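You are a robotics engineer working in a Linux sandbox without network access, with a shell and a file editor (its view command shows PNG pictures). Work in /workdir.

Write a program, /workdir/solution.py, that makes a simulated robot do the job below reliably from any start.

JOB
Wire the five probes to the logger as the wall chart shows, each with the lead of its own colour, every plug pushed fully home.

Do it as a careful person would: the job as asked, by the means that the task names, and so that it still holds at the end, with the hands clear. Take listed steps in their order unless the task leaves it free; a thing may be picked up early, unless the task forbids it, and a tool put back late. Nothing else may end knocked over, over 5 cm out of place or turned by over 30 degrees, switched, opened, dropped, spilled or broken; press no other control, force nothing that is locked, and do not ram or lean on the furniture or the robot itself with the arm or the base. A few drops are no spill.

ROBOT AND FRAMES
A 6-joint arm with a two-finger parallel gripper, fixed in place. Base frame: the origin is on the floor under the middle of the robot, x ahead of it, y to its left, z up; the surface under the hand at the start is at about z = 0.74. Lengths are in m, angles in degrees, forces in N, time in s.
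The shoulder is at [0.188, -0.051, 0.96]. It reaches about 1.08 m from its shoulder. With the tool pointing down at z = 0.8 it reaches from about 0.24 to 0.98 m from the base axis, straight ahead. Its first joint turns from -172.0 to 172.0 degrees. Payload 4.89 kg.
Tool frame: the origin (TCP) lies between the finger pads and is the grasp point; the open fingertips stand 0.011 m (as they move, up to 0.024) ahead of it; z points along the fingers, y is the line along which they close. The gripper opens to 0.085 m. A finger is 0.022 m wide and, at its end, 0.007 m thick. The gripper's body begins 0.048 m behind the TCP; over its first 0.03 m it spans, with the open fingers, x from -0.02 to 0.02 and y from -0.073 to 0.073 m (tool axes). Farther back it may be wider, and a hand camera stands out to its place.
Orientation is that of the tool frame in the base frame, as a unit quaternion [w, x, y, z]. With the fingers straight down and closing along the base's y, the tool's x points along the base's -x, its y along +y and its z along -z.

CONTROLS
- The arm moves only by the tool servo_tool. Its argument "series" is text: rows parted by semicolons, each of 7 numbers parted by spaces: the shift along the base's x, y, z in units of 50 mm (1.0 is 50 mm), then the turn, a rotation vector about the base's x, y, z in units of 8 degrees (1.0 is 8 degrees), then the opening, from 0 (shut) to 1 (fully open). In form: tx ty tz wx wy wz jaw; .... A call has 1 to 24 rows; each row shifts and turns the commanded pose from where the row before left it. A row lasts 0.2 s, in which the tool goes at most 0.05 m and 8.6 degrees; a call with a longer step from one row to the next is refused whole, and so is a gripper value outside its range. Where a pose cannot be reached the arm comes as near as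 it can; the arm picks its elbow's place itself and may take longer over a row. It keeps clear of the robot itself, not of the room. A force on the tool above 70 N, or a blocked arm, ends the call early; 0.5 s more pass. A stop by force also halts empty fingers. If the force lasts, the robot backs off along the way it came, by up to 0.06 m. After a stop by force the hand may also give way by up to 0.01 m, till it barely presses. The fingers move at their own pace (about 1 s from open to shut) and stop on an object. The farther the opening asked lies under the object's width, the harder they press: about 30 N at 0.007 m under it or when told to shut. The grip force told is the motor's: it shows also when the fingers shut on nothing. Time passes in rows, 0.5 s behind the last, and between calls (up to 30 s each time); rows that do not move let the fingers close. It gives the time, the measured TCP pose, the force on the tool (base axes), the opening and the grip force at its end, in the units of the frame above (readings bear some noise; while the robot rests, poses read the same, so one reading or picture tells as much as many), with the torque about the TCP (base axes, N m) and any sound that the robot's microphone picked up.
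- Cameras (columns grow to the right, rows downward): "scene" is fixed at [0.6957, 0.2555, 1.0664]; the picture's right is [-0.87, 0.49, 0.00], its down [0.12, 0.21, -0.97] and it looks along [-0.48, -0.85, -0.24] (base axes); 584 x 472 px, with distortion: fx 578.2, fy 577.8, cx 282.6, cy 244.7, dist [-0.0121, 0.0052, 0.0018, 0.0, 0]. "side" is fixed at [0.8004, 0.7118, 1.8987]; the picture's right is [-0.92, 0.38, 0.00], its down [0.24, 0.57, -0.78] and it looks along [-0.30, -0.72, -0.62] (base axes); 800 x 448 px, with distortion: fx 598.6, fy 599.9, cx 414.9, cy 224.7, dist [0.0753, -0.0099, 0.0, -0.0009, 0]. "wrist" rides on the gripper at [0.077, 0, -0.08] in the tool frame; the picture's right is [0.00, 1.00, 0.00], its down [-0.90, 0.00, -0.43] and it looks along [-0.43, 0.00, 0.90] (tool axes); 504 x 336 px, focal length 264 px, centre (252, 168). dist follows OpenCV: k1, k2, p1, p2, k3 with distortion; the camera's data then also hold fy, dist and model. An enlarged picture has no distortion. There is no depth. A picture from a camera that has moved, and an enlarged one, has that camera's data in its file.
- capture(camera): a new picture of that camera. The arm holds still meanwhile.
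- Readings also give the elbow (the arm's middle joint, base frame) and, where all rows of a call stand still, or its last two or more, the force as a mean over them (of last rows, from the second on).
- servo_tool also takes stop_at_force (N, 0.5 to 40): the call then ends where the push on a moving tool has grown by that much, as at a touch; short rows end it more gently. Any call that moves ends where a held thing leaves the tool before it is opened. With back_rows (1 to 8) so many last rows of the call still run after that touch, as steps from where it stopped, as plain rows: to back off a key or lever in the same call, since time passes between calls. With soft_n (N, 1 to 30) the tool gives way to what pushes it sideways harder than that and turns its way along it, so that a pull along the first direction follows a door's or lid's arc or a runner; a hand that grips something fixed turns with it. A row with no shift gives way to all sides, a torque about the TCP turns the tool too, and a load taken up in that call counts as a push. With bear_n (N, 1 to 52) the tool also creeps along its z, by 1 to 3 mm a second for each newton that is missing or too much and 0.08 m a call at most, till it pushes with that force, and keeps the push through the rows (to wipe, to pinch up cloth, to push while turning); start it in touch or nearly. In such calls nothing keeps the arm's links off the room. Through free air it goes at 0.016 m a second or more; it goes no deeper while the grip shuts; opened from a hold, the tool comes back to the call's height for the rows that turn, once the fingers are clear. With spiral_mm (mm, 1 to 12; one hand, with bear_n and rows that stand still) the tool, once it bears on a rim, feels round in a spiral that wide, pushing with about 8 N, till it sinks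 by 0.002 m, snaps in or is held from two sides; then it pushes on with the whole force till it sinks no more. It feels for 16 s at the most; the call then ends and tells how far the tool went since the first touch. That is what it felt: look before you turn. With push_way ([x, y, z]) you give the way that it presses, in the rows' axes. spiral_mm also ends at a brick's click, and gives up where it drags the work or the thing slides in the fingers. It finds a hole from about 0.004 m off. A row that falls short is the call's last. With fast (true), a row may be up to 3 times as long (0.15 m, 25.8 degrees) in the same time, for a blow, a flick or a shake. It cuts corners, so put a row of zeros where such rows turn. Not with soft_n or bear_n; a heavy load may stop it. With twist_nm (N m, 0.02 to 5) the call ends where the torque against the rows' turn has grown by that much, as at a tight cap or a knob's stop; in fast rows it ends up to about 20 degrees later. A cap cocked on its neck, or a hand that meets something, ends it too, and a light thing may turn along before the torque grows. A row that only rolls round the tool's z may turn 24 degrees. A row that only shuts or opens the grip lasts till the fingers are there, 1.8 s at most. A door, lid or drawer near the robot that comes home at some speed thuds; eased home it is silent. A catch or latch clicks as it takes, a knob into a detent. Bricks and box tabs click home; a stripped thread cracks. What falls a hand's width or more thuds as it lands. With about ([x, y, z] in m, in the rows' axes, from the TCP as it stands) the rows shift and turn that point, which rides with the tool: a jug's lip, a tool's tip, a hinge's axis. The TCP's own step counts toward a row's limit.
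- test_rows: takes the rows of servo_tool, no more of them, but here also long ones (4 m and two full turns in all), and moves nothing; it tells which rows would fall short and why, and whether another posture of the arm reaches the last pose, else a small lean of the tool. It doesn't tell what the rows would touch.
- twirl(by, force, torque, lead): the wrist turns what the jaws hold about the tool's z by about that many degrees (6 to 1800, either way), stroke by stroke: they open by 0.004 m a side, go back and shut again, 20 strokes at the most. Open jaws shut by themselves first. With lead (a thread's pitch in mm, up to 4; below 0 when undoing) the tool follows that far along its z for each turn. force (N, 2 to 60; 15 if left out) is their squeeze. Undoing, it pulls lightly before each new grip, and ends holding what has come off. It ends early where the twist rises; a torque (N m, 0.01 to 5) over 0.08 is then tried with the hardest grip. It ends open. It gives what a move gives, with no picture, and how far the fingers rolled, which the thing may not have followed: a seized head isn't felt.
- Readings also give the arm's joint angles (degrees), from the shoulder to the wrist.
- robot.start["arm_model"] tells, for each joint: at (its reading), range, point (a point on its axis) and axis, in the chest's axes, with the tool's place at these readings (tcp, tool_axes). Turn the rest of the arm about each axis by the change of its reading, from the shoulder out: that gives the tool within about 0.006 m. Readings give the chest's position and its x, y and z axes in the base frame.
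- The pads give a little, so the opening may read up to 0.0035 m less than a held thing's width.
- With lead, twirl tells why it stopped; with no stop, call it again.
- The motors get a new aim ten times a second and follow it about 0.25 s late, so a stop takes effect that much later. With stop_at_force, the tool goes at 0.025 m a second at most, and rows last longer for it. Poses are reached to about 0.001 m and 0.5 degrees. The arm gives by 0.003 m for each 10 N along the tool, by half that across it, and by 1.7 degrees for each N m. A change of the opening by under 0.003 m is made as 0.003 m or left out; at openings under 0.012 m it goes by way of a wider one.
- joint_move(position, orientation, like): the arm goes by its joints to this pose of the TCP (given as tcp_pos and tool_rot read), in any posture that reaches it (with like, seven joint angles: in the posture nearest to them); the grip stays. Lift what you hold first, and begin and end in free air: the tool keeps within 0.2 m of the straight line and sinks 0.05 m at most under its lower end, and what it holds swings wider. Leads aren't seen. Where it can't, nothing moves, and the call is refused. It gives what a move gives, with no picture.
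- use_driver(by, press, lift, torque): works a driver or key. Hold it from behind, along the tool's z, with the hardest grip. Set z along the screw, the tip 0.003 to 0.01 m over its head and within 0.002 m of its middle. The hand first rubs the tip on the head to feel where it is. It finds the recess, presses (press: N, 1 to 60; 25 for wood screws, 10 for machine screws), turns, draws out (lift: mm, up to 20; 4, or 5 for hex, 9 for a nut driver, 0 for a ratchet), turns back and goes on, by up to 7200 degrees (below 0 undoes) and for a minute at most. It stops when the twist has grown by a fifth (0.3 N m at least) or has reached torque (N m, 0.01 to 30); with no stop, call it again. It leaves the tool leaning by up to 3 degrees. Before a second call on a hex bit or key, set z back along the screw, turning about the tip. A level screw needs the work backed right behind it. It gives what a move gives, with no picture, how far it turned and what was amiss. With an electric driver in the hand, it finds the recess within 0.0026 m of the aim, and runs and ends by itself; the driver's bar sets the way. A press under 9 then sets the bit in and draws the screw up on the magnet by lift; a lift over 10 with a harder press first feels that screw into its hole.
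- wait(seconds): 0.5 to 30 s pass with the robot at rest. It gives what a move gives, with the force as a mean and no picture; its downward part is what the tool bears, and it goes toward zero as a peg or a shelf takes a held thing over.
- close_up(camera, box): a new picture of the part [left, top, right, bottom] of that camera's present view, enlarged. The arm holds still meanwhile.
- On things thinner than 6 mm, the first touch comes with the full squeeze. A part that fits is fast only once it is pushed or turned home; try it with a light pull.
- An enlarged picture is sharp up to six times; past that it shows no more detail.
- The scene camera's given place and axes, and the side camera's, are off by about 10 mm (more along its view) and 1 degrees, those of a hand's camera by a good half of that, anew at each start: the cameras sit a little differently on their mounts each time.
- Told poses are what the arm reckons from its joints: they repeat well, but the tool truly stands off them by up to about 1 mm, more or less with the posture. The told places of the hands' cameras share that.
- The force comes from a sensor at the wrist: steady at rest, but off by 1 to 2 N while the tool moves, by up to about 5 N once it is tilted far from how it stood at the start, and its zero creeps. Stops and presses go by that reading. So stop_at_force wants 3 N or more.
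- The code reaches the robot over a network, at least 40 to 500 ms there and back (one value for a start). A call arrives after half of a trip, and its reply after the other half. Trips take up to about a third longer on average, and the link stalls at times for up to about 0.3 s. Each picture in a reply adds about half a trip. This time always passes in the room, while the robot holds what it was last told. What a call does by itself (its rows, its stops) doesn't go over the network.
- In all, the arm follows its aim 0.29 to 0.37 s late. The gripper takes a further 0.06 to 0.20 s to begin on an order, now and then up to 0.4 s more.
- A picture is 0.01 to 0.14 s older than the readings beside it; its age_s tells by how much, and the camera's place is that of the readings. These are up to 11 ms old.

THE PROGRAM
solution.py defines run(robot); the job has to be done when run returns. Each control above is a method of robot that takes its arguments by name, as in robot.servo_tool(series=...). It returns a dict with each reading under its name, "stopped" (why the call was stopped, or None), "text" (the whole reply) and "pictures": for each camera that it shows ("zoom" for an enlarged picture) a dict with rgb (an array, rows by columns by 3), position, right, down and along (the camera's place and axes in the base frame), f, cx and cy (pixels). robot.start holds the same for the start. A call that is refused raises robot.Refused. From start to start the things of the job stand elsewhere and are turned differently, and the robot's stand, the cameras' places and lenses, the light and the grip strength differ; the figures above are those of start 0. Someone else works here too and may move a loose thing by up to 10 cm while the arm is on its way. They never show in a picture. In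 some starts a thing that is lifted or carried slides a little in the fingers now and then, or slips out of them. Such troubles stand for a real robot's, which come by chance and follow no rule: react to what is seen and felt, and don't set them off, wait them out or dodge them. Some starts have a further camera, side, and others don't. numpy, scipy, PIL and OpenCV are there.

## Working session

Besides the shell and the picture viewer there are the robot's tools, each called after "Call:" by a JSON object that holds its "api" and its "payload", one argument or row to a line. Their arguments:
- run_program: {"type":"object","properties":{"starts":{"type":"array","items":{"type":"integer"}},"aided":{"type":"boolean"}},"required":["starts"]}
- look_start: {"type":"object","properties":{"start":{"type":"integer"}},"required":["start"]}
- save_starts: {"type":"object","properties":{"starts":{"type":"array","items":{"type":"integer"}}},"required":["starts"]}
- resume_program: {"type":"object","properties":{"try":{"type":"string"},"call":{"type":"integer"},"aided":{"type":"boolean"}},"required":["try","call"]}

Start 0 reads:
time_s: 0.0
tcp_pos: [-0.103, -0.769, 1.0362]
tool_rot: [0.0, 0.0, 1.0, 0.0]
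wrist_force: [0.0, 0.0, 0.0]
moment: [0.0, 0.0, 0.0]
grip_width: 0.0853
gripper_force: 0.0
joint angles: [-111.8, 41.7, 0.0, 48.2, 89.8, 90.0, -111.7]
elbow: [-0.038, -0.2651, 1.2769]
chest position: [-0.0, -0.0002, 0.9601]
chest axes: [[1.0, 0.0, 0.0], [0.0, 1.0, 0.0], [0.0, 0.0, 1.0]]
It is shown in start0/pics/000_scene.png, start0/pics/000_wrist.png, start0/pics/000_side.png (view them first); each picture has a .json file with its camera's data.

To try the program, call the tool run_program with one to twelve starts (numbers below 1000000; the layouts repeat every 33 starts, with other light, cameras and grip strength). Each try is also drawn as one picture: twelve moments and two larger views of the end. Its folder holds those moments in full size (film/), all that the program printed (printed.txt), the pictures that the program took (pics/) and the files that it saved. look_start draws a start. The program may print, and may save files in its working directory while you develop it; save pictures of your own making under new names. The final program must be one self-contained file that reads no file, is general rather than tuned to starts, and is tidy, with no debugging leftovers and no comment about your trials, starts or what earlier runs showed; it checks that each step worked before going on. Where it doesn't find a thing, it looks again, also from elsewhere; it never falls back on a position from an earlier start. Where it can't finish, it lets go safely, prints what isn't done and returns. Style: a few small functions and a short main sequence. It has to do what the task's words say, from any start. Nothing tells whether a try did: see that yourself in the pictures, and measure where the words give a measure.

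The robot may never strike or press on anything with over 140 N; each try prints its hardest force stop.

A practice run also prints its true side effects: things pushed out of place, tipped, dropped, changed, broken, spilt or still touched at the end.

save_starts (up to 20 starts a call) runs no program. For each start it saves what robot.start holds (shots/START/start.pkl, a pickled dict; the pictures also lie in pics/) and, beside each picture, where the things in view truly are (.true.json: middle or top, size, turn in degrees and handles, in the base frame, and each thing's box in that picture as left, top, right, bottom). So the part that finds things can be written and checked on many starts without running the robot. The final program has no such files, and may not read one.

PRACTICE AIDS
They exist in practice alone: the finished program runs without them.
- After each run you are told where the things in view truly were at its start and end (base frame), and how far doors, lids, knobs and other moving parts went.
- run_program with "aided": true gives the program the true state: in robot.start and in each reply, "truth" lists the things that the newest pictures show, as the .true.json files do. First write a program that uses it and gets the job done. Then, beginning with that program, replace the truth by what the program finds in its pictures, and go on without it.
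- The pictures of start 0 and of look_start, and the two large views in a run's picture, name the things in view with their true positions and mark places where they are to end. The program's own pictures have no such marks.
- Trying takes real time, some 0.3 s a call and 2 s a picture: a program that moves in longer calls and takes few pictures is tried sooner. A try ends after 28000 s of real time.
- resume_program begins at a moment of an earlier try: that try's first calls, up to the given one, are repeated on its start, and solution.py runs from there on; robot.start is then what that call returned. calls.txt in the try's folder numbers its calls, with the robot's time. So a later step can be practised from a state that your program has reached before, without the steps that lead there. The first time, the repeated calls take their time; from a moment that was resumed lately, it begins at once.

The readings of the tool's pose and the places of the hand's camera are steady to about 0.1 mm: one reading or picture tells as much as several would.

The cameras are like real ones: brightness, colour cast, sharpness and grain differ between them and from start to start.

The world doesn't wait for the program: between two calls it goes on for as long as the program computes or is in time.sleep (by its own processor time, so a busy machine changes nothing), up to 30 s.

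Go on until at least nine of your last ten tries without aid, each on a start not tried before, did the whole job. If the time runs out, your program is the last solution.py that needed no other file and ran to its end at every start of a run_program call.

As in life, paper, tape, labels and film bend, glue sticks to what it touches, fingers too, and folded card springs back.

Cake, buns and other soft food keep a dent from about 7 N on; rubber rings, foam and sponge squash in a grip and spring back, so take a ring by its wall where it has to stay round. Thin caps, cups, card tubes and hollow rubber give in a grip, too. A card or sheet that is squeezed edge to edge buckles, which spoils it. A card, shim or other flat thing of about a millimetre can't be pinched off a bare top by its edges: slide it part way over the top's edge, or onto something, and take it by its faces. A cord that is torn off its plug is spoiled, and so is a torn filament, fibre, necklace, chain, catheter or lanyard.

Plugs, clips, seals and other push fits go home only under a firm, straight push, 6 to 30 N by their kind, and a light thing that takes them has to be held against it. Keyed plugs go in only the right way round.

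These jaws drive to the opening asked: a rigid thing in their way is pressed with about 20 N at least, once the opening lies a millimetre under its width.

```bash
cd /workdir; ls -laR . | head -50; cat start0/pics/*.json; nproc; free -g; python3 -c "import sys,cv2,scipy,numpy;print(sys.version,cv2.__version__,scipy.__version__,numpy.__version__)"
```

```text
.:
total 16
drwxr-xr-x  4 agent agent 4096 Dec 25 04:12 .
drwxr-xr-x 22 root  root  4096 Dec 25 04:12 ..
drwxr-xr-x  2 agent agent 4096 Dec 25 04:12 pics
drwxr-xr-x  3 agent agent 4096 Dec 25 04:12 start0

./pics:
total 8
drwxr-xr-x 2 agent agent 4096 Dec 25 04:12 .
drwxr-xr-x 4 agent agent 4096 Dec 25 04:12 ..

./start0:
total 12
drwxr-xr-x 3 agent agent 4096 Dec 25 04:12 .
drwxr-xr-x 4 agent agent 4096 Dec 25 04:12 ..
drwxr-xr-x 2 agent agent 4096 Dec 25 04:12 pics

./start0/pics:
total 1164
drwxr-xr-x 2 agent agent   4096 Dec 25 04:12 .
drwxr-xr-x 3 agent agent   4096 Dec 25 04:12 ..
-rw-r--r-- 1 agent agent    271 Jan  1  1970 000_scene.json
-rw-r--r-- 1 agent agent 383625 Jan  1  1970 000_scene.png
-rw-r--r-- 1 agent agent    274 Jan  1  1970 000_side.json
-rw-r--r-- 1 agent agent 512963 Jan  1  1970 000_side.png
-rw-r--r-- 1 agent agent    198 Jan  1  1970 000_wrist.json
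-rw-r--r-- 1 agent agent 269788 Jan  1  1970 000_wrist.png
{"position": [0.6957, 0.2555, 1.0664], "right": [-0.871, 0.4913, 0.0], "down": [0.1174, 0.208, -0.9711], "along": [-0.4771, -0.8458, -0.2388], "f": 578.2, "cx": 282.6, "cy": 244.7, "fy": 577.8, "dist": [-0.0121, 0.0052, 0.0018, 0.0, 0], "model": "radial", "age_s": 0.094}{"position": [0.8004, 0.7118, 1.8987], "right": [-0.9233, 0.3842, 0.0], "down": [0.2381, 0.5721, -0.7848], "along": [-0.3015, -0.7246, -0.6197], "f": 598.6, "cx": 414.9, "cy": 224.7, "fy": 599.9, "dist": [0.0753, -0.0099, 0.0, -0.0009, 0], "model": "radial", "age_s": 0.113}{"position": [-0.1805, -0.7691, 1.1156], "right": [-0.0003, 1.0, 0.0006], "down": [0.9031, -0.0001, 0.4294], "along": [0.4294, 0.0007, -0.9031], "f": 263.5, "cx": 252.0, "cy": 168.0, "age_s": 0.038}2
               total        used        free      shared  buff/cache   available
Mem:               3           0           3           0           0           3
Swap:              0           0           0
3.13.15 (main, Aug  5 2026, 12:25:43) [GCC 15.3.0] 4.12.0 1.16.1 2.3.5
```

View /workdir/start0/pics/000_scene.png

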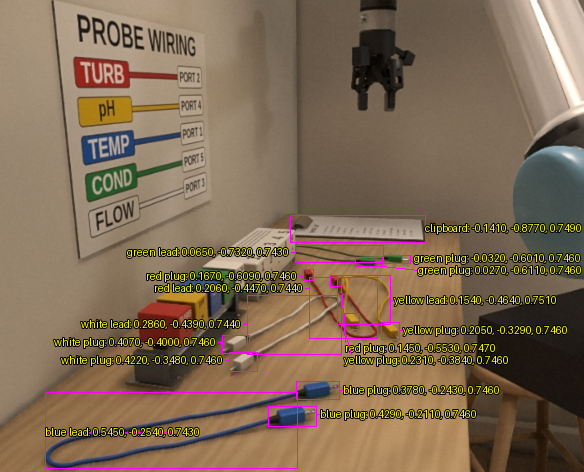

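View /workdir/start0/pics/000_wrist.png

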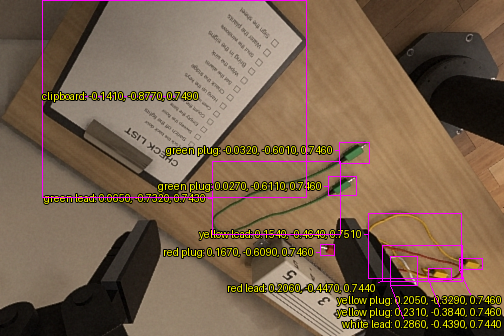

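View /workdir/start0/pics/000_side.png

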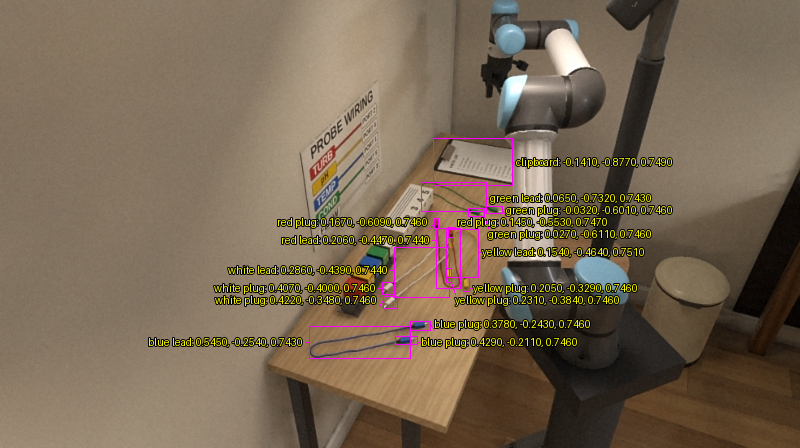

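Call:
{"api": "save_starts", "payload": {
  "starts": [0,1,2,3,4,5,6,7,8,9,10,11,12,13,14,15,16,17,18,19]
}}

```text
shots/0: start.pkl, pics/000_scene.true.json, pics/000_wrist.true.json, pics/000_side.true.json
shots/1: start.pkl, pics/000_scene.true.json, pics/000_wrist.true.json, pics/000_side.true.json
shots/2: start.pkl, pics/000_scene.true.json, pics/000_wrist.true.json, pics/000_side.true.json
shots/3: start.pkl, pics/000_scene.true.json, pics/000_wrist.true.json, pics/000_side.true.json
shots/4: start.pkl, pics/000_scene.true.json, pics/000_wrist.true.json, pics/000_side.true.json
shots/5: start.pkl, pics/000_scene.true.json, pics/000_wrist.true.json, pics/000_side.true.json
shots/6: start.pkl, pics/000_scene.true.json, pics/000_wrist.true.json, pics/000_side.true.json
shots/7: start.pkl, pics/000_scene.true.json, pics/000_wrist.true.json, pics/000_side.true.json
shots/8: start.pkl, pics/000_scene.true.json, pics/000_wrist.true.json, pics/000_side.true.json
shots/9: start.pkl, pics/000_scene.true.json, pics/000_wrist.true.json, pics/000_side.true.json
shots/10: start.pkl, pics/000_scene.true.json, pics/000_wrist.true.json, pics/000_side.true.json
shots/11: start.pkl, pics/000_scene.true.json, pics/000_wrist.true.json, pics/000_side.true.json
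shots/12: start.pkl, pics/000_scene.true.json, pics/000_wrist.true.json, pics/000_side.true.json
shots/13: start.pkl, pics/000_scene.true.json, pics/000_wrist.true.json, pics/000_side.true.json
shots/14: start.pkl, pics/000_scene.true.json, pics/000_wrist.true.json, pics/000_side.true.json
shots/15: start.pkl, pics/000_scene.true.json, pics/000_wrist.true.json, pics/000_side.true.json
shots/16: start.pkl, pics/000_scene.true.json, pics/000_wrist.true.json, pics/000_side.true.json
shots/17: start.pkl, pics/000_scene.true.json, pics/000_wrist.true.json, pics/000_side.true.json
shots/18: start.pkl, pics/000_scene.true.json, pics/000_wrist.true.json, pics/000_side.true.json
shots/19: start.pkl, pics/000_scene.true.json, pics/000_wrist.true.json, pics/000_side.true.json
```

Call:
{"api": "look_start", "payload": {
  "start": 1
}}

```text
time_s: 0.0
tcp_pos: [0.5155, -0.2141, 1.0597]
tool_rot: [0.0, 0.001, 1.0, 0.001]
wrist_force: [0.0, 0.0, 0.0]
moment: [0.0, 0.0, 0.0]
grip_width: 0.0852
gripper_force: 0.1
joint angles: [-40.6, 0.3, 0.0, 102.0, 102.2, 89.9, -40.5]
elbow: [0.066, 0.004, 1.3849]
chest position: [0.0, -0.0001, 0.9601]
chest axes: [[1.0, 0.0, 0.0], [0.0, 1.0, 0.0], [0.0, 0.0, 1.0]]
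pictures: runs/002_start1/pics/000_scene.png, runs/002_start1/pics/000_wrist.png, runs/002_start1/pics/000_side.png
```

Call:
{"api": "save_starts", "payload": {
  "starts": [20,21,22,23,24,25,26,27,28,29,30,31,32]
}}

```text
shots/20: start.pkl, pics/000_scene.true.json, pics/000_wrist.true.json, pics/000_side.true.json
shots/21: start.pkl, pics/000_scene.true.json, pics/000_wrist.true.json, pics/000_side.true.json
shots/22: start.pkl, pics/000_scene.true.json, pics/000_wrist.true.json, pics/000_side.true.json
shots/23: start.pkl, pics/000_scene.true.json, pics/000_wrist.true.json, pics/000_side.true.json
shots/24: start.pkl, pics/000_scene.true.json, pics/000_wrist.true.json, pics/000_side.true.json
shots/25: start.pkl, pics/000_scene.true.json, pics/000_wrist.true.json, pics/000_side.true.json
shots/26: start.pkl, pics/000_scene.true.json, pics/000_wrist.true.json, pics/000_side.true.json
shots/27: start.pkl, pics/000_scene.true.json, pics/000_wrist.true.json, pics/000_side.true.json
shots/28: start.pkl, pics/000_scene.true.json, pics/000_wrist.true.json, pics/000_side.true.json
shots/29: start.pkl, pics/000_scene.true.json, pics/000_wrist.true.json, pics/000_side.true.json
shots/30: start.pkl, pics/000_scene.true.json, pics/000_wrist.true.json, pics/000_side.true.json
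shots/31: start.pkl, pics/000_scene.true.json, pics/000_wrist.true.json, pics/000_side.true.json
shots/32: start.pkl, pics/000_scene.true.json, pics/000_wrist.true.json, pics/000_side.true.json
```

```bash
cd /workdir; ls shots/0 shots/0/pics; cat shots/0/pics/000_side.true.json; echo; python3 -c "
import pickle
s=pickle.load(open('shots/0/start.pkl','rb'))
for k,v in s.items():
    if k=='pictures':
        for c,p in v.items(): print(c,{a:(b if a!='rgb' else b.shape) for a,b in p.items()})
    else: print(k,repr(v))
"
```

```text
shots/0:
pics
start.pkl

shots/0/pics:
000_scene.json
000_scene.png
000_scene.true.json
000_side.json
000_side.png
000_side.true.json
000_wrist.json
000_wrist.png
000_wrist.true.json
{"time_s": 0.0, "things": [{"name": "red lead", "centre": [0.206, -0.447, 0.744], "corners": [[0.175, -0.587, 0.746], [0.175, -0.587, 0.746], [0.252, -0.349, 0.742], [0.227, -0.338, 0.742]], "top_z": 0.748, "box": [436, 228, 460, 288]}, {"name": "red plug", "centre": [0.167, -0.609, 0.746], "size": [0.013, 0.013, 0.052], "yaw": 84.0, "tilt": 90, "foot_top_z": [0.74, 0.753], "box": [434, 218, 438, 228]}, {"name": "red plug", "centre": [0.145, -0.553, 0.747], "size": [0.013, 0.013, 0.052], "yaw": 70.0, "tilt": 88, "foot_top_z": [0.74, 0.754], "box": [448, 227, 453, 237]}, {"name": "yellow lead", "centre": [0.154, -0.464, 0.751], "corners": [[0.086, -0.504, 0.749], [0.125, -0.548, 0.746], [0.224, -0.407, 0.746], [0.198, -0.352, 0.746]], "top_z": 0.788, "box": [446, 229, 478, 277]}, {"name": "yellow plug", "centre": [0.205, -0.329, 0.746], "size": [0.013, 0.013, 0.052], "yaw": -56.0, "tilt": 90, "foot_top_z": [0.74, 0.753], "box": [463, 277, 469, 291]}, {"name": "yellow plug", "centre": [0.231, -0.384, 0.746], "size": [0.013, 0.013, 0.052], "yaw": -39.0, "tilt": 90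, "foot_top_z": [0.74, 0.753], "box": [446, 268, 451, 282]}, {"name": "blue lead", "centre": [0.545, -0.254, 0.743], "corners": [[0.402, -0.247, 0.746], [0.651, -0.284, 0.742], [0.654, -0.256, 0.742], [0.402, -0.247, 0.746]], "top_z": 0.746, "box": [309, 326, 410, 358]}, {"name": "blue plug", "centre": [0.378, -0.243, 0.746], "size": [0.013, 0.013, 0.052], "yaw": 171.0, "tilt": 90, "foot_top_z": [0.74, 0.753], "box": [410, 321, 430, 330]}, {"name": "blue plug", "centre": [0.429, -0.211, 0.746], "size": [0.013, 0.013, 0.052], "yaw": 143.0, "tilt": 90, "foot_top_z": [0.74, 0.753], "box": [395, 336, 417, 344]}, {"name": "green lead", "centre": [0.065, -0.732, 0.743], "corners": [[0.098, -0.83, 0.742], [0.126, -0.816, 0.742], [0.042, -0.63, 0.746], [-0.017, -0.62, 0.746]], "top_z": 0.746, "box": [421, 182, 486, 211]}, {"name": "green plug", "centre": [-0.032, -0.601, 0.746], "size": [0.013, 0.013, 0.052], "yaw": 139.0, "tilt": 90, "foot_top_z": [0.74, 0.753], "box": [486, 206, 502, 213]}, {"name": "green plug", "centre": [0.027, -0.611, 0.746], "size": [0.013, 0.013, 0.052], "yaw": 109.0, "tilt": 90, "foot_top_z": [0.74, 0.753], "box": [468, 208, 484, 216]}, {"name": "white lead", "centre": [0.286, -0.439, 0.744], "corners": [[0.203, -0.504, 0.742], [0.401, -0.359, 0.746], [0.401, -0.359, 0.746], [0.189, -0.476, 0.744]], "top_z": 0.747, "box": [394, 247, 449, 297]}, {"name": "white plug", "centre": [0.422, -0.348, 0.746], "size": [0.013, 0.013, 0.052], "yaw": 87.0, "tilt": 90, "foot_top_z": [0.74, 0.753], "box": [383, 296, 397, 308]}, {"name": "white plug", "centre": [0.407, -0.4, 0.746], "size": [0.013, 0.013, 0.052], "yaw": 99.0, "tilt": 90, "foot_top_z": [0.74, 0.753], "box": [382, 282, 395, 294]}, {"name": "clipboard", "centre": [-0.141, -0.877, 0.749], "size": [0.228, 0.32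, 0.018], "yaw": -131.0, "tilt": 0, "foot_top_z": [0.74, 0.758], "box": [433, 138, 512, 185]}]}
stopped None
text 'time_s: 0.0\ntcp_pos: [-0.103, -0.769, 1.0362]\ntool_rot: [0.0, 0.0, 1.0, 0.0]\nwrist_force: [0.0, 0.0, 0.0]\nmoment: [0.0, 0.0, 0.0]\ngrip_width: 0.0853\ngripper_force: 0.0\njoint angles: [-111.8, 41.7, 0.0, 48.2, 89.8, 90.0, -111.7]\nelbow: [-0.038, -0.2651, 1.2769]\nchest position: [-0.0, -0.0002, 0.9601]\nchest axes: [[1.0, 0.0, 0.0], [0.0, 1.0, 0.0], [0.0, 0.0, 1.0]]'
time_s 0.0
tcp_pos [-0.103, -0.769, 1.0362]
tool_rot [0.0, 0.0, 1.0, 0.0]
wrist_force [0.0, 0.0, 0.0]
moment [0.0, 0.0, 0.0]
grip_width 0.0853
gripper_force 0.0
joint angles [-111.8, 41.7, 0.0, 48.2, 89.8, 90.0, -111.7]
elbow [-0.038, -0.2651, 1.2769]
chest position [-0.0, -0.0002, 0.9601]
chest axes [[1.0, 0.0, 0.0], [0.0, 1.0, 0.0], [0.0, 0.0, 1.0]]
scene {'position': array([0.6957, 0.2555, 1.0664]), 'right': array([-0.871 ,  0.4913,  0.    ]), 'down': array([ 0.1174,  0.208 , -0.9711]), 'along': array([-0.4771, -0.8458, -0.2388]), 'f': 578.2, 'cx': 282.6, 'cy': 244.7, 'fy': 577.8, 'dist': array([-0.0121,  0.0052,  0.0018,  0.    ,  0.    ]), 'model': 'radial', 'age_s': 0.094, 'rgb': (472, 584, 3)}
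wrist {'position': array([-0.1805, -0.7691,  1.1156]), 'right': array([-3.e-04,  1.e+00,  6.e-04]), 'down': array([ 9.031e-01, -1.000e-04,  4.294e-01]), 'along': array([ 4.294e-01,  7.000e-04, -9.031e-01]), 'f': 263.5, 'cx': 252.0, 'cy': 168.0, 'age_s': 0.038, 'rgb': (336, 504, 3)}
side {'position': array([0.8004, 0.7118, 1.8987]), 'right': array([-0.9233,  0.3842,  0.    ]), 'down': array([ 0.2381,  0.5721, -0.7848]), 'along': array([-0.3015, -0.7246, -0.6197]), 'f': 598.6, 'cx': 414.9, 'cy': 224.7, 'fy': 599.9, 'dist': array([ 0.0753, -0.0099,  0.    , -0.0009,  0.    ]), 'model': 'radial', 'age_s': 0.113, 'rgb': (448, 800, 3)}
arm_model {'at': [-111.79, 41.7, 0.0, 48.16, 89.82, 90.0, -111.74], 'range': [[-170.0, 170.0], [-95.0, 112.0], [0.0, 0.0], [2.0, 164.0], [-66.0, 273.0], [-170.0, 170.0], [-175.0, 175.0]], 'point': [[0.06, 0.0, 0.0], [0.1881, -0.0512, 0.0], [0.1881, -0.0512, 0.0], [-0.0385, -0.2651, 0.3173], [-0.184, -0.6291, 0.3183], [-0.066, -0.6763, 0.3183], [-0.1031, -0.7691, 0.2182]], 'axis': [[0.0, 0.0, 1.0], [0.9286, -0.3712, 0.0], [0.0, 0.0, 0.0], [0.9286, -0.3712, 0.0], [-0.9286, 0.3712, 0.0], [0.3712, 0.9286, 0.0006], [0.0002, 0.0006, -1.0]], 'slides': [False, False, False, False, False, False, False], 'tcp': [-0.1031, -0.769, 0.0761], 'tool_axes': [[-1.0, 0.0008, -0.0002], [0.0008, 1.0, 0.0006], [0.0002, 0.0006, -1.0]]}
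```

```bash
cd /workdir; mkdir -p tmp; cat > tmp/mont.py <<'E'
import pickle,numpy as np,cv2
def mont(ims,cols,w,h):
    rows=(len(ims)+cols-1)//cols
    out=np.zeros((rows*h,cols*w,3),np.uint8)
    for i,im in enumerate(ims):
        s=min(w/im.shape[1],h/im.shape[0])
        im=cv2.resize(im,None,fx=s,fy=s,interpolation=cv2.INTER_AREA if s<1 else cv2.INTER_CUBIC)[:h,:w]
        out[(i//cols)*h:(i//cols)*h+im.shape[0],(i%cols)*w:(i%cols)*w+im.shape[1]]=im
    return out
if __name__=='__main__':
  for cam in ['scene','side','wrist']:
    for b in range(3):
        ims=[]
        for i in range(b*12,min(33,b*12+12)):
            s=pickle.load(open(f'shots/{i}/start.pkl','rb'))
            im=s['pictures'][cam]['rgb'][:,:,::-1].copy() if cam in s['pictures'] else np.zeros((100,100,3),np.uint8)
            cv2.putText(im,str(i),(5,30),0,1,(255,0,255),2)
            ims.append(im)
        cv2.imwrite(f'tmp/m_{cam}_{b}.png',mont(ims,4,500,400 if cam=='scene' else 330))
  for i in range(33):
    s=pickle.load(open(f'shots/{i}/start.pkl','rb'))
    print(i,s['tcp_pos'],s['chest position'],s['joint angles'],{c:(p['rgb'].shape[:2],p['f'],p['position'].round(2).tolist()) for c,p in s['pictures'].items()})
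E
python3 tmp/mont.py
```

```text
0 [-0.103, -0.769, 1.0362] [-0.0, -0.0002, 0.9601] [-111.8, 41.7, 0.0, 48.2, 89.8, 90.0, -111.7] {'scene': ((472, 584), 578.2, [0.7, 0.26, 1.07]), 'wrist': ((336, 504), 263.5, [-0.18, -0.77, 1.12]), 'side': ((448, 800), 598.6, [0.8, 0.71, 1.9])}
1 [0.5155, -0.2141, 1.0597] [0.0, -0.0001, 0.9601] [-40.6, 0.3, 0.0, 102.0, 102.2, 89.9, -40.5] {'scene': ((472, 584), 623.4, [0.55, 0.24, 1.16]), 'wrist': ((336, 504), 263.5, [0.44, -0.21, 1.14]), 'side': ((448, 800), 442.0, [-0.48, -0.66, 1.35])}
2 [-0.0028, -0.4813, 1.0077] [0.0, 0.0001, 0.9598] [-113.5, -0.2, 0.0, 110.3, 110.2, 90.0, -113.5] {'scene': ((472, 584), 487.8, [0.12, -0.41, 1.79]), 'wrist': ((336, 504), 263.5, [-0.08, -0.48, 1.09]), 'side': ((448, 800), 567.8, [-0.53, -0.55, 1.07])}
3 [0.4443, -0.3941, 1.0142] [0.0002, 0.0001, 0.96] [-59.8, 8.4, 0.0, 100.1, 108.5, 90.0, -59.8] {'scene': ((472, 584), 417.5, [0.43, -0.32, 1.79]), 'wrist': ((336, 504), 263.5, [0.37, -0.39, 1.09]), 'side': ((448, 800), 400.7, [-0.27, -0.66, 1.55])}
4 [-0.2206, -0.7439, 1.1127] [0.0001, 0.0001, 0.9599] [-120.4, 45.7, 0.0, 29.8, 75.5, 90.0, -120.4] {'scene': ((472, 584), 389.6, [0.01, -0.59, 1.81]), 'wrist': ((336, 504), 263.5, [-0.3, -0.74, 1.19]), 'side': ((448, 800), 408.8, [0.37, 0.1, 1.46])}
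5 [-0.0412, -0.5593, 1.0822] [0.0001, 0.0001, 0.9599] [-113.9, 8.6, 0.0, 89.6, 98.4, 89.9, -113.9] {'scene': ((472, 584), 589.8, [0.47, 0.17, 1.09]), 'wrist': ((336, 504), 263.5, [-0.12, -0.56, 1.16]), 'side': ((448, 800), 583.9, [-0.63, -0.66, 1.09])}
6 [-0.074, -0.7724, 1.067] [-0.0001, 0.0002, 0.9601] [-109.7, 41.5, 0.0, 44.1, 85.5, 90.0, -109.7] {'scene': ((472, 584), 598.6, [0.54, 0.29, 1.1]), 'wrist': ((336, 504), 263.5, [-0.15, -0.77, 1.15]), 'side': ((448, 800), 597.1, [-0.59, -0.61, 1.1])}
7 [0.3367, -0.41, 1.0031] [-0.0, 0.0, 0.9601] [-71.7, 1.4, 0.0, 109.5, 110.9, 90.0, -71.8] {'scene': ((472, 584), 411.0, [0.35, -0.0, 1.75]), 'wrist': ((336, 504), 263.5, [0.26, -0.41, 1.08]), 'side': ((448, 800), 598.6, [0.2, 0.61, 1.7])}
8 [0.1055, -0.4926, 1.0806] [-0.0001, 0.0, 0.9599] [-100.4, -1.5, 0.0, 100.6, 99.2, 90.0, -100.5] {'scene': ((472, 584), 562.9, [0.49, 0.24, 1.19]), 'wrist': ((336, 504), 263.5, [0.03, -0.49, 1.16]), 'side': ((448, 800), 373.9, [-0.37, -0.71, 1.59])}
9 [0.404, -0.4993, 1.1006] [0.0001, 0.0001, 0.96] [-68.2, 13.7, 0.0, 80.7, 94.4, 90.0, -68.2] {'scene': ((472, 584), 554.1, [0.45, 0.28, 1.09]), 'wrist': ((336, 504), 263.5, [0.33, -0.5, 1.18]), 'side': ((448, 800), 598.6, [-0.71, -0.54, 1.09])}
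10 [0.4965, -0.284, 1.016] [-0.0001, -0.0002, 0.9599] [-47.9, 4.3, 0.0, 104.4, 108.7, 90.0, -48.0] {'scene': ((472, 584), 494.5, [0.16, -0.44, 1.82]), 'wrist': ((336, 504), 263.5, [0.42, -0.28, 1.1]), 'side': ((448, 800), 410.5, [-0.43, -0.52, 1.5])}
11 [0.1947, -0.4633, 1.0222] [-0.0001, 0.0, 0.9599] [-89.9, -1.3, 0.0, 109.2, 108.0, 90.0, -89.9] {'scene': ((472, 584), 502.5, [0.24, -0.5, 1.83]), 'wrist': ((336, 504), 263.5, [0.12, -0.46, 1.1]), 'side': ((448, 800), 598.6, [0.76, 0.36, 1.68])}
12 [0.3465, -0.2704, 1.0079] [-0.0003, -0.0001, 0.9601] [-63.3, -13.8, 0.0, 122.1, 108.2, 90.0, -63.3] {'scene': ((472, 584), 389.2, [0.08, -0.68, 1.76]), 'wrist': ((336, 504), 263.5, [0.27, -0.27, 1.09]), 'side': ((448, 800), 418.2, [-0.45, -0.61, 1.39])}
13 [0.2142, -0.4763, 1.0427] [-0.0001, 0.0001, 0.9601] [-87.6, 0.4, 0.0, 104.4, 104.9, 90.0, -87.6] {'scene': ((472, 584), 563.3, [-0.58, -0.73, 1.12]), 'wrist': ((336, 504), 263.5, [0.14, -0.48, 1.12]), 'side': ((448, 800), 438.4, [0.57, 0.06, 1.37])}
14 [-0.0492, -0.5581, 1.0542] [-0.0001, 0.0, 0.96] [-114.7, 9.5, 0.0, 92.7, 102.1, 90.1, -114.8] {'scene': ((472, 584), 558.2, [-0.5, -0.81, 1.08]), 'wrist': ((336, 504), 263.5, [-0.13, -0.56, 1.13]), 'side': ((448, 800), 392.0, [0.49, 0.04, 1.51])}
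15 [0.0614, -0.4673, 1.1079] [0.0001, -0.0001, 0.9601] [-106.5, -5.8, 0.0, 100.6, 94.8, 90.0, -106.5] {'scene': ((472, 584), 419.5, [-0.1, -0.74, 1.75]), 'wrist': ((336, 504), 263.5, [-0.02, -0.47, 1.19]), 'side': ((448, 800), 417.7, [0.44, 0.06, 1.47])}
16 [-0.2004, -0.7499, 0.9833] [0.0001, -0.0001, 0.96] [-118.9, 43.5, 0.0, 52.9, 96.4, 90.0, -118.9] {'scene': ((472, 584), 578.5, [0.64, 0.33, 1.12]), 'wrist': ((336, 504), 263.5, [-0.28, -0.75, 1.06]), 'side': ((448, 800), 480.2, [-0.3, -0.8, 1.67])}
17 [-0.0338, -0.5454, 1.043] [-0.0001, -0.0, 0.9601] [-113.8, 7.7, 0.0, 96.4, 104.1, 90.0, -113.8] {'scene': ((472, 584), 476.0, [0.08, -0.46, 1.8]), 'wrist': ((336, 504), 263.5, [-0.11, -0.55, 1.12]), 'side': ((448, 800), 425.9, [0.5, -0.03, 1.55])}
18 [0.4638, -0.2247, 1.1081] [0.0, -0.0, 0.96] [-45.9, -6.4, 0.0, 101.1, 94.5, 90.1, -46.0] {'scene': ((472, 584), 492.3, [0.14, -0.41, 1.81]), 'wrist': ((336, 504), 263.5, [0.39, -0.22, 1.19]), 'side': ((448, 800), 569.4, [-0.63, -0.53, 1.82])}
19 [-0.0032, -0.4821, 1.04] [-0.0, -0.0001, 0.96] [-113.5, -1.4, 0.0, 106.6, 105.0, 89.9, -113.5] {'scene': ((472, 584), 549.0, [0.22, -0.2, 1.84]), 'wrist': ((336, 504), 263.5, [-0.08, -0.48, 1.12]), 'side': ((448, 800), 453.1, [0.6, 0.29, 1.51])}
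20 [0.2663, -0.5604, 1.0528] [0.0, 0.0, 0.9601] [-82.8, 13.3, 0.0, 88.3, 101.6, 90.0, -82.8] {'scene': ((472, 584), 448.9, [0.29, -0.7, 1.79]), 'wrist': ((336, 504), 263.5, [0.19, -0.56, 1.13]), 'side': ((448, 800), 450.6, [0.45, 0.08, 1.45])}
21 [0.186, -0.3893, 1.0099] [0.0001, 0.0, 0.96] [-91.2, -11.6, 0.0, 120.1, 108.6, 90.0, -91.2] {'scene': ((472, 584), 479.9, [0.19, -0.33, 1.82]), 'wrist': ((336, 504), 263.5, [0.11, -0.39, 1.09]), 'side': ((448, 800), 371.5, [-0.35, -0.64, 1.6])}
22 [0.1157, -0.4928, 1.0143] [0.0, 0.0001, 0.9599] [-99.3, 1.0, 0.0, 108.2, 109.2, 90.0, -99.2] {'scene': ((472, 584), 429.9, [0.43, -0.2, 1.79]), 'wrist': ((336, 504), 263.5, [0.04, -0.49, 1.09]), 'side': ((448, 800), 598.6, [0.66, 0.79, 1.92])}
23 [0.1629, -0.5972, 1.0637] [0.0, -0.0002, 0.9599] [-92.9, 14.3, 0.0, 85.3, 99.5, 90.1, -92.8] {'scene': ((472, 584), 463.3, [0.27, -0.68, 1.81]), 'wrist': ((336, 504), 263.5, [0.09, -0.6, 1.14]), 'side': ((448, 800), 414.9, [-0.49, -0.81, 1.37])}
24 [-0.01, -0.5605, 1.053] [-0.0001, 0.0001, 0.9598] [-110.8, 8.9, 0.0, 93.6, 102.6, 90.1, -110.9] {'scene': ((472, 584), 492.2, [0.24, -0.33, 1.77]), 'wrist': ((336, 504), 263.5, [-0.09, -0.56, 1.13]), 'side': ((448, 800), 395.3, [0.6, 0.12, 1.45])}
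25 [0.3921, -0.301, 1.1133] [-0.0001, -0.0, 0.9601] [-59.6, -8.6, 0.0, 102.3, 93.7, 90.0, -59.6] {'scene': ((472, 584), 487.7, [-0.05, -0.4, 1.78]), 'wrist': ((336, 504), 263.5, [0.31, -0.3, 1.19]), 'side': ((448, 800), 468.8, [-0.51, -0.62, 1.4])}
26 [0.0965, -0.5101, 1.0596] [0.0, 0.0001, 0.96] [-101.2, 1.4, 0.0, 100.9, 102.3, 89.8, -101.1] {'scene': ((472, 584), 430.1, [0.39, -0.24, 1.79]), 'wrist': ((336, 504), 263.5, [0.02, -0.51, 1.14]), 'side': ((448, 800), 598.6, [-0.62, -0.57, 1.13])}
27 [0.1949, -0.4245, 1.0717] [-0.0001, 0.0001, 0.9601] [-89.9, -8.4, 0.0, 108.1, 99.8, 90.0, -89.9] {'scene': ((472, 584), 546.6, [0.82, 0.2, 1.15]), 'wrist': ((336, 504), 263.5, [0.12, -0.42, 1.15]), 'side': ((448, 800), 598.6, [0.74, 0.86, 1.72])}
28 [0.4272, -0.1502, 1.0237] [-0.0, -0.0001, 0.96] [-42.0, -14.1, 0.0, 119.9, 105.7, 90.0, -42.0] {'scene': ((472, 584), 507.3, [0.17, -0.3, 1.8]), 'wrist': ((336, 504), 263.5, [0.35, -0.15, 1.1]), 'side': ((448, 800), 465.3, [-0.34, -0.71, 1.46])}
29 [-0.2206, -0.7439, 1.1124] [0.0001, -0.0001, 0.96] [-120.4, 45.7, 0.0, 29.8, 75.5, 90.0, -120.4] {'scene': ((472, 584), 452.6, [0.14, -0.25, 1.88]), 'wrist': ((336, 504), 263.5, [-0.3, -0.74, 1.19]), 'side': ((448, 800), 530.4, [0.41, 0.37, 1.94])}
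30 [-0.1398, -0.3617, 1.113] [-0.0001, -0.0001, 0.9598] [80.0, -88.8, 0.0, 79.1, -9.7, 90.0, 80.0] {'scene': ((472, 584), 420.9, [0.06, -0.53, 1.81]), 'wrist': ((336, 504), 263.5, [-0.22, -0.36, 1.19]), 'side': ((448, 800), 588.1, [0.54, 0.5, 1.65])}
31 [0.0509, -0.4875, 1.0212] [-0.0001, 0.0, 0.9599] [-107.0, -0.5, 0.0, 108.6, 108.1, 90.0, -107.0] {'scene': ((472, 584), 620.6, [0.72, 0.36, 1.07]), 'wrist': ((336, 504), 263.5, [-0.03, -0.49, 1.1]), 'side': ((448, 800), 476.9, [0.42, 0.21, 1.57])}
32 [0.0305, -0.481, 1.0482] [0.0001, 0.0, 0.96] [-109.6, -2.4, 0.0, 106.3, 104.0, 90.0, -109.6] {'scene': ((472, 584), 442.6, [0.25, -0.25, 1.75]), 'wrist': ((336, 504), 263.5, [-0.05, -0.48, 1.13]), 'side': ((448, 800), 390.2, [-0.33, -0.99, 1.53])}
```

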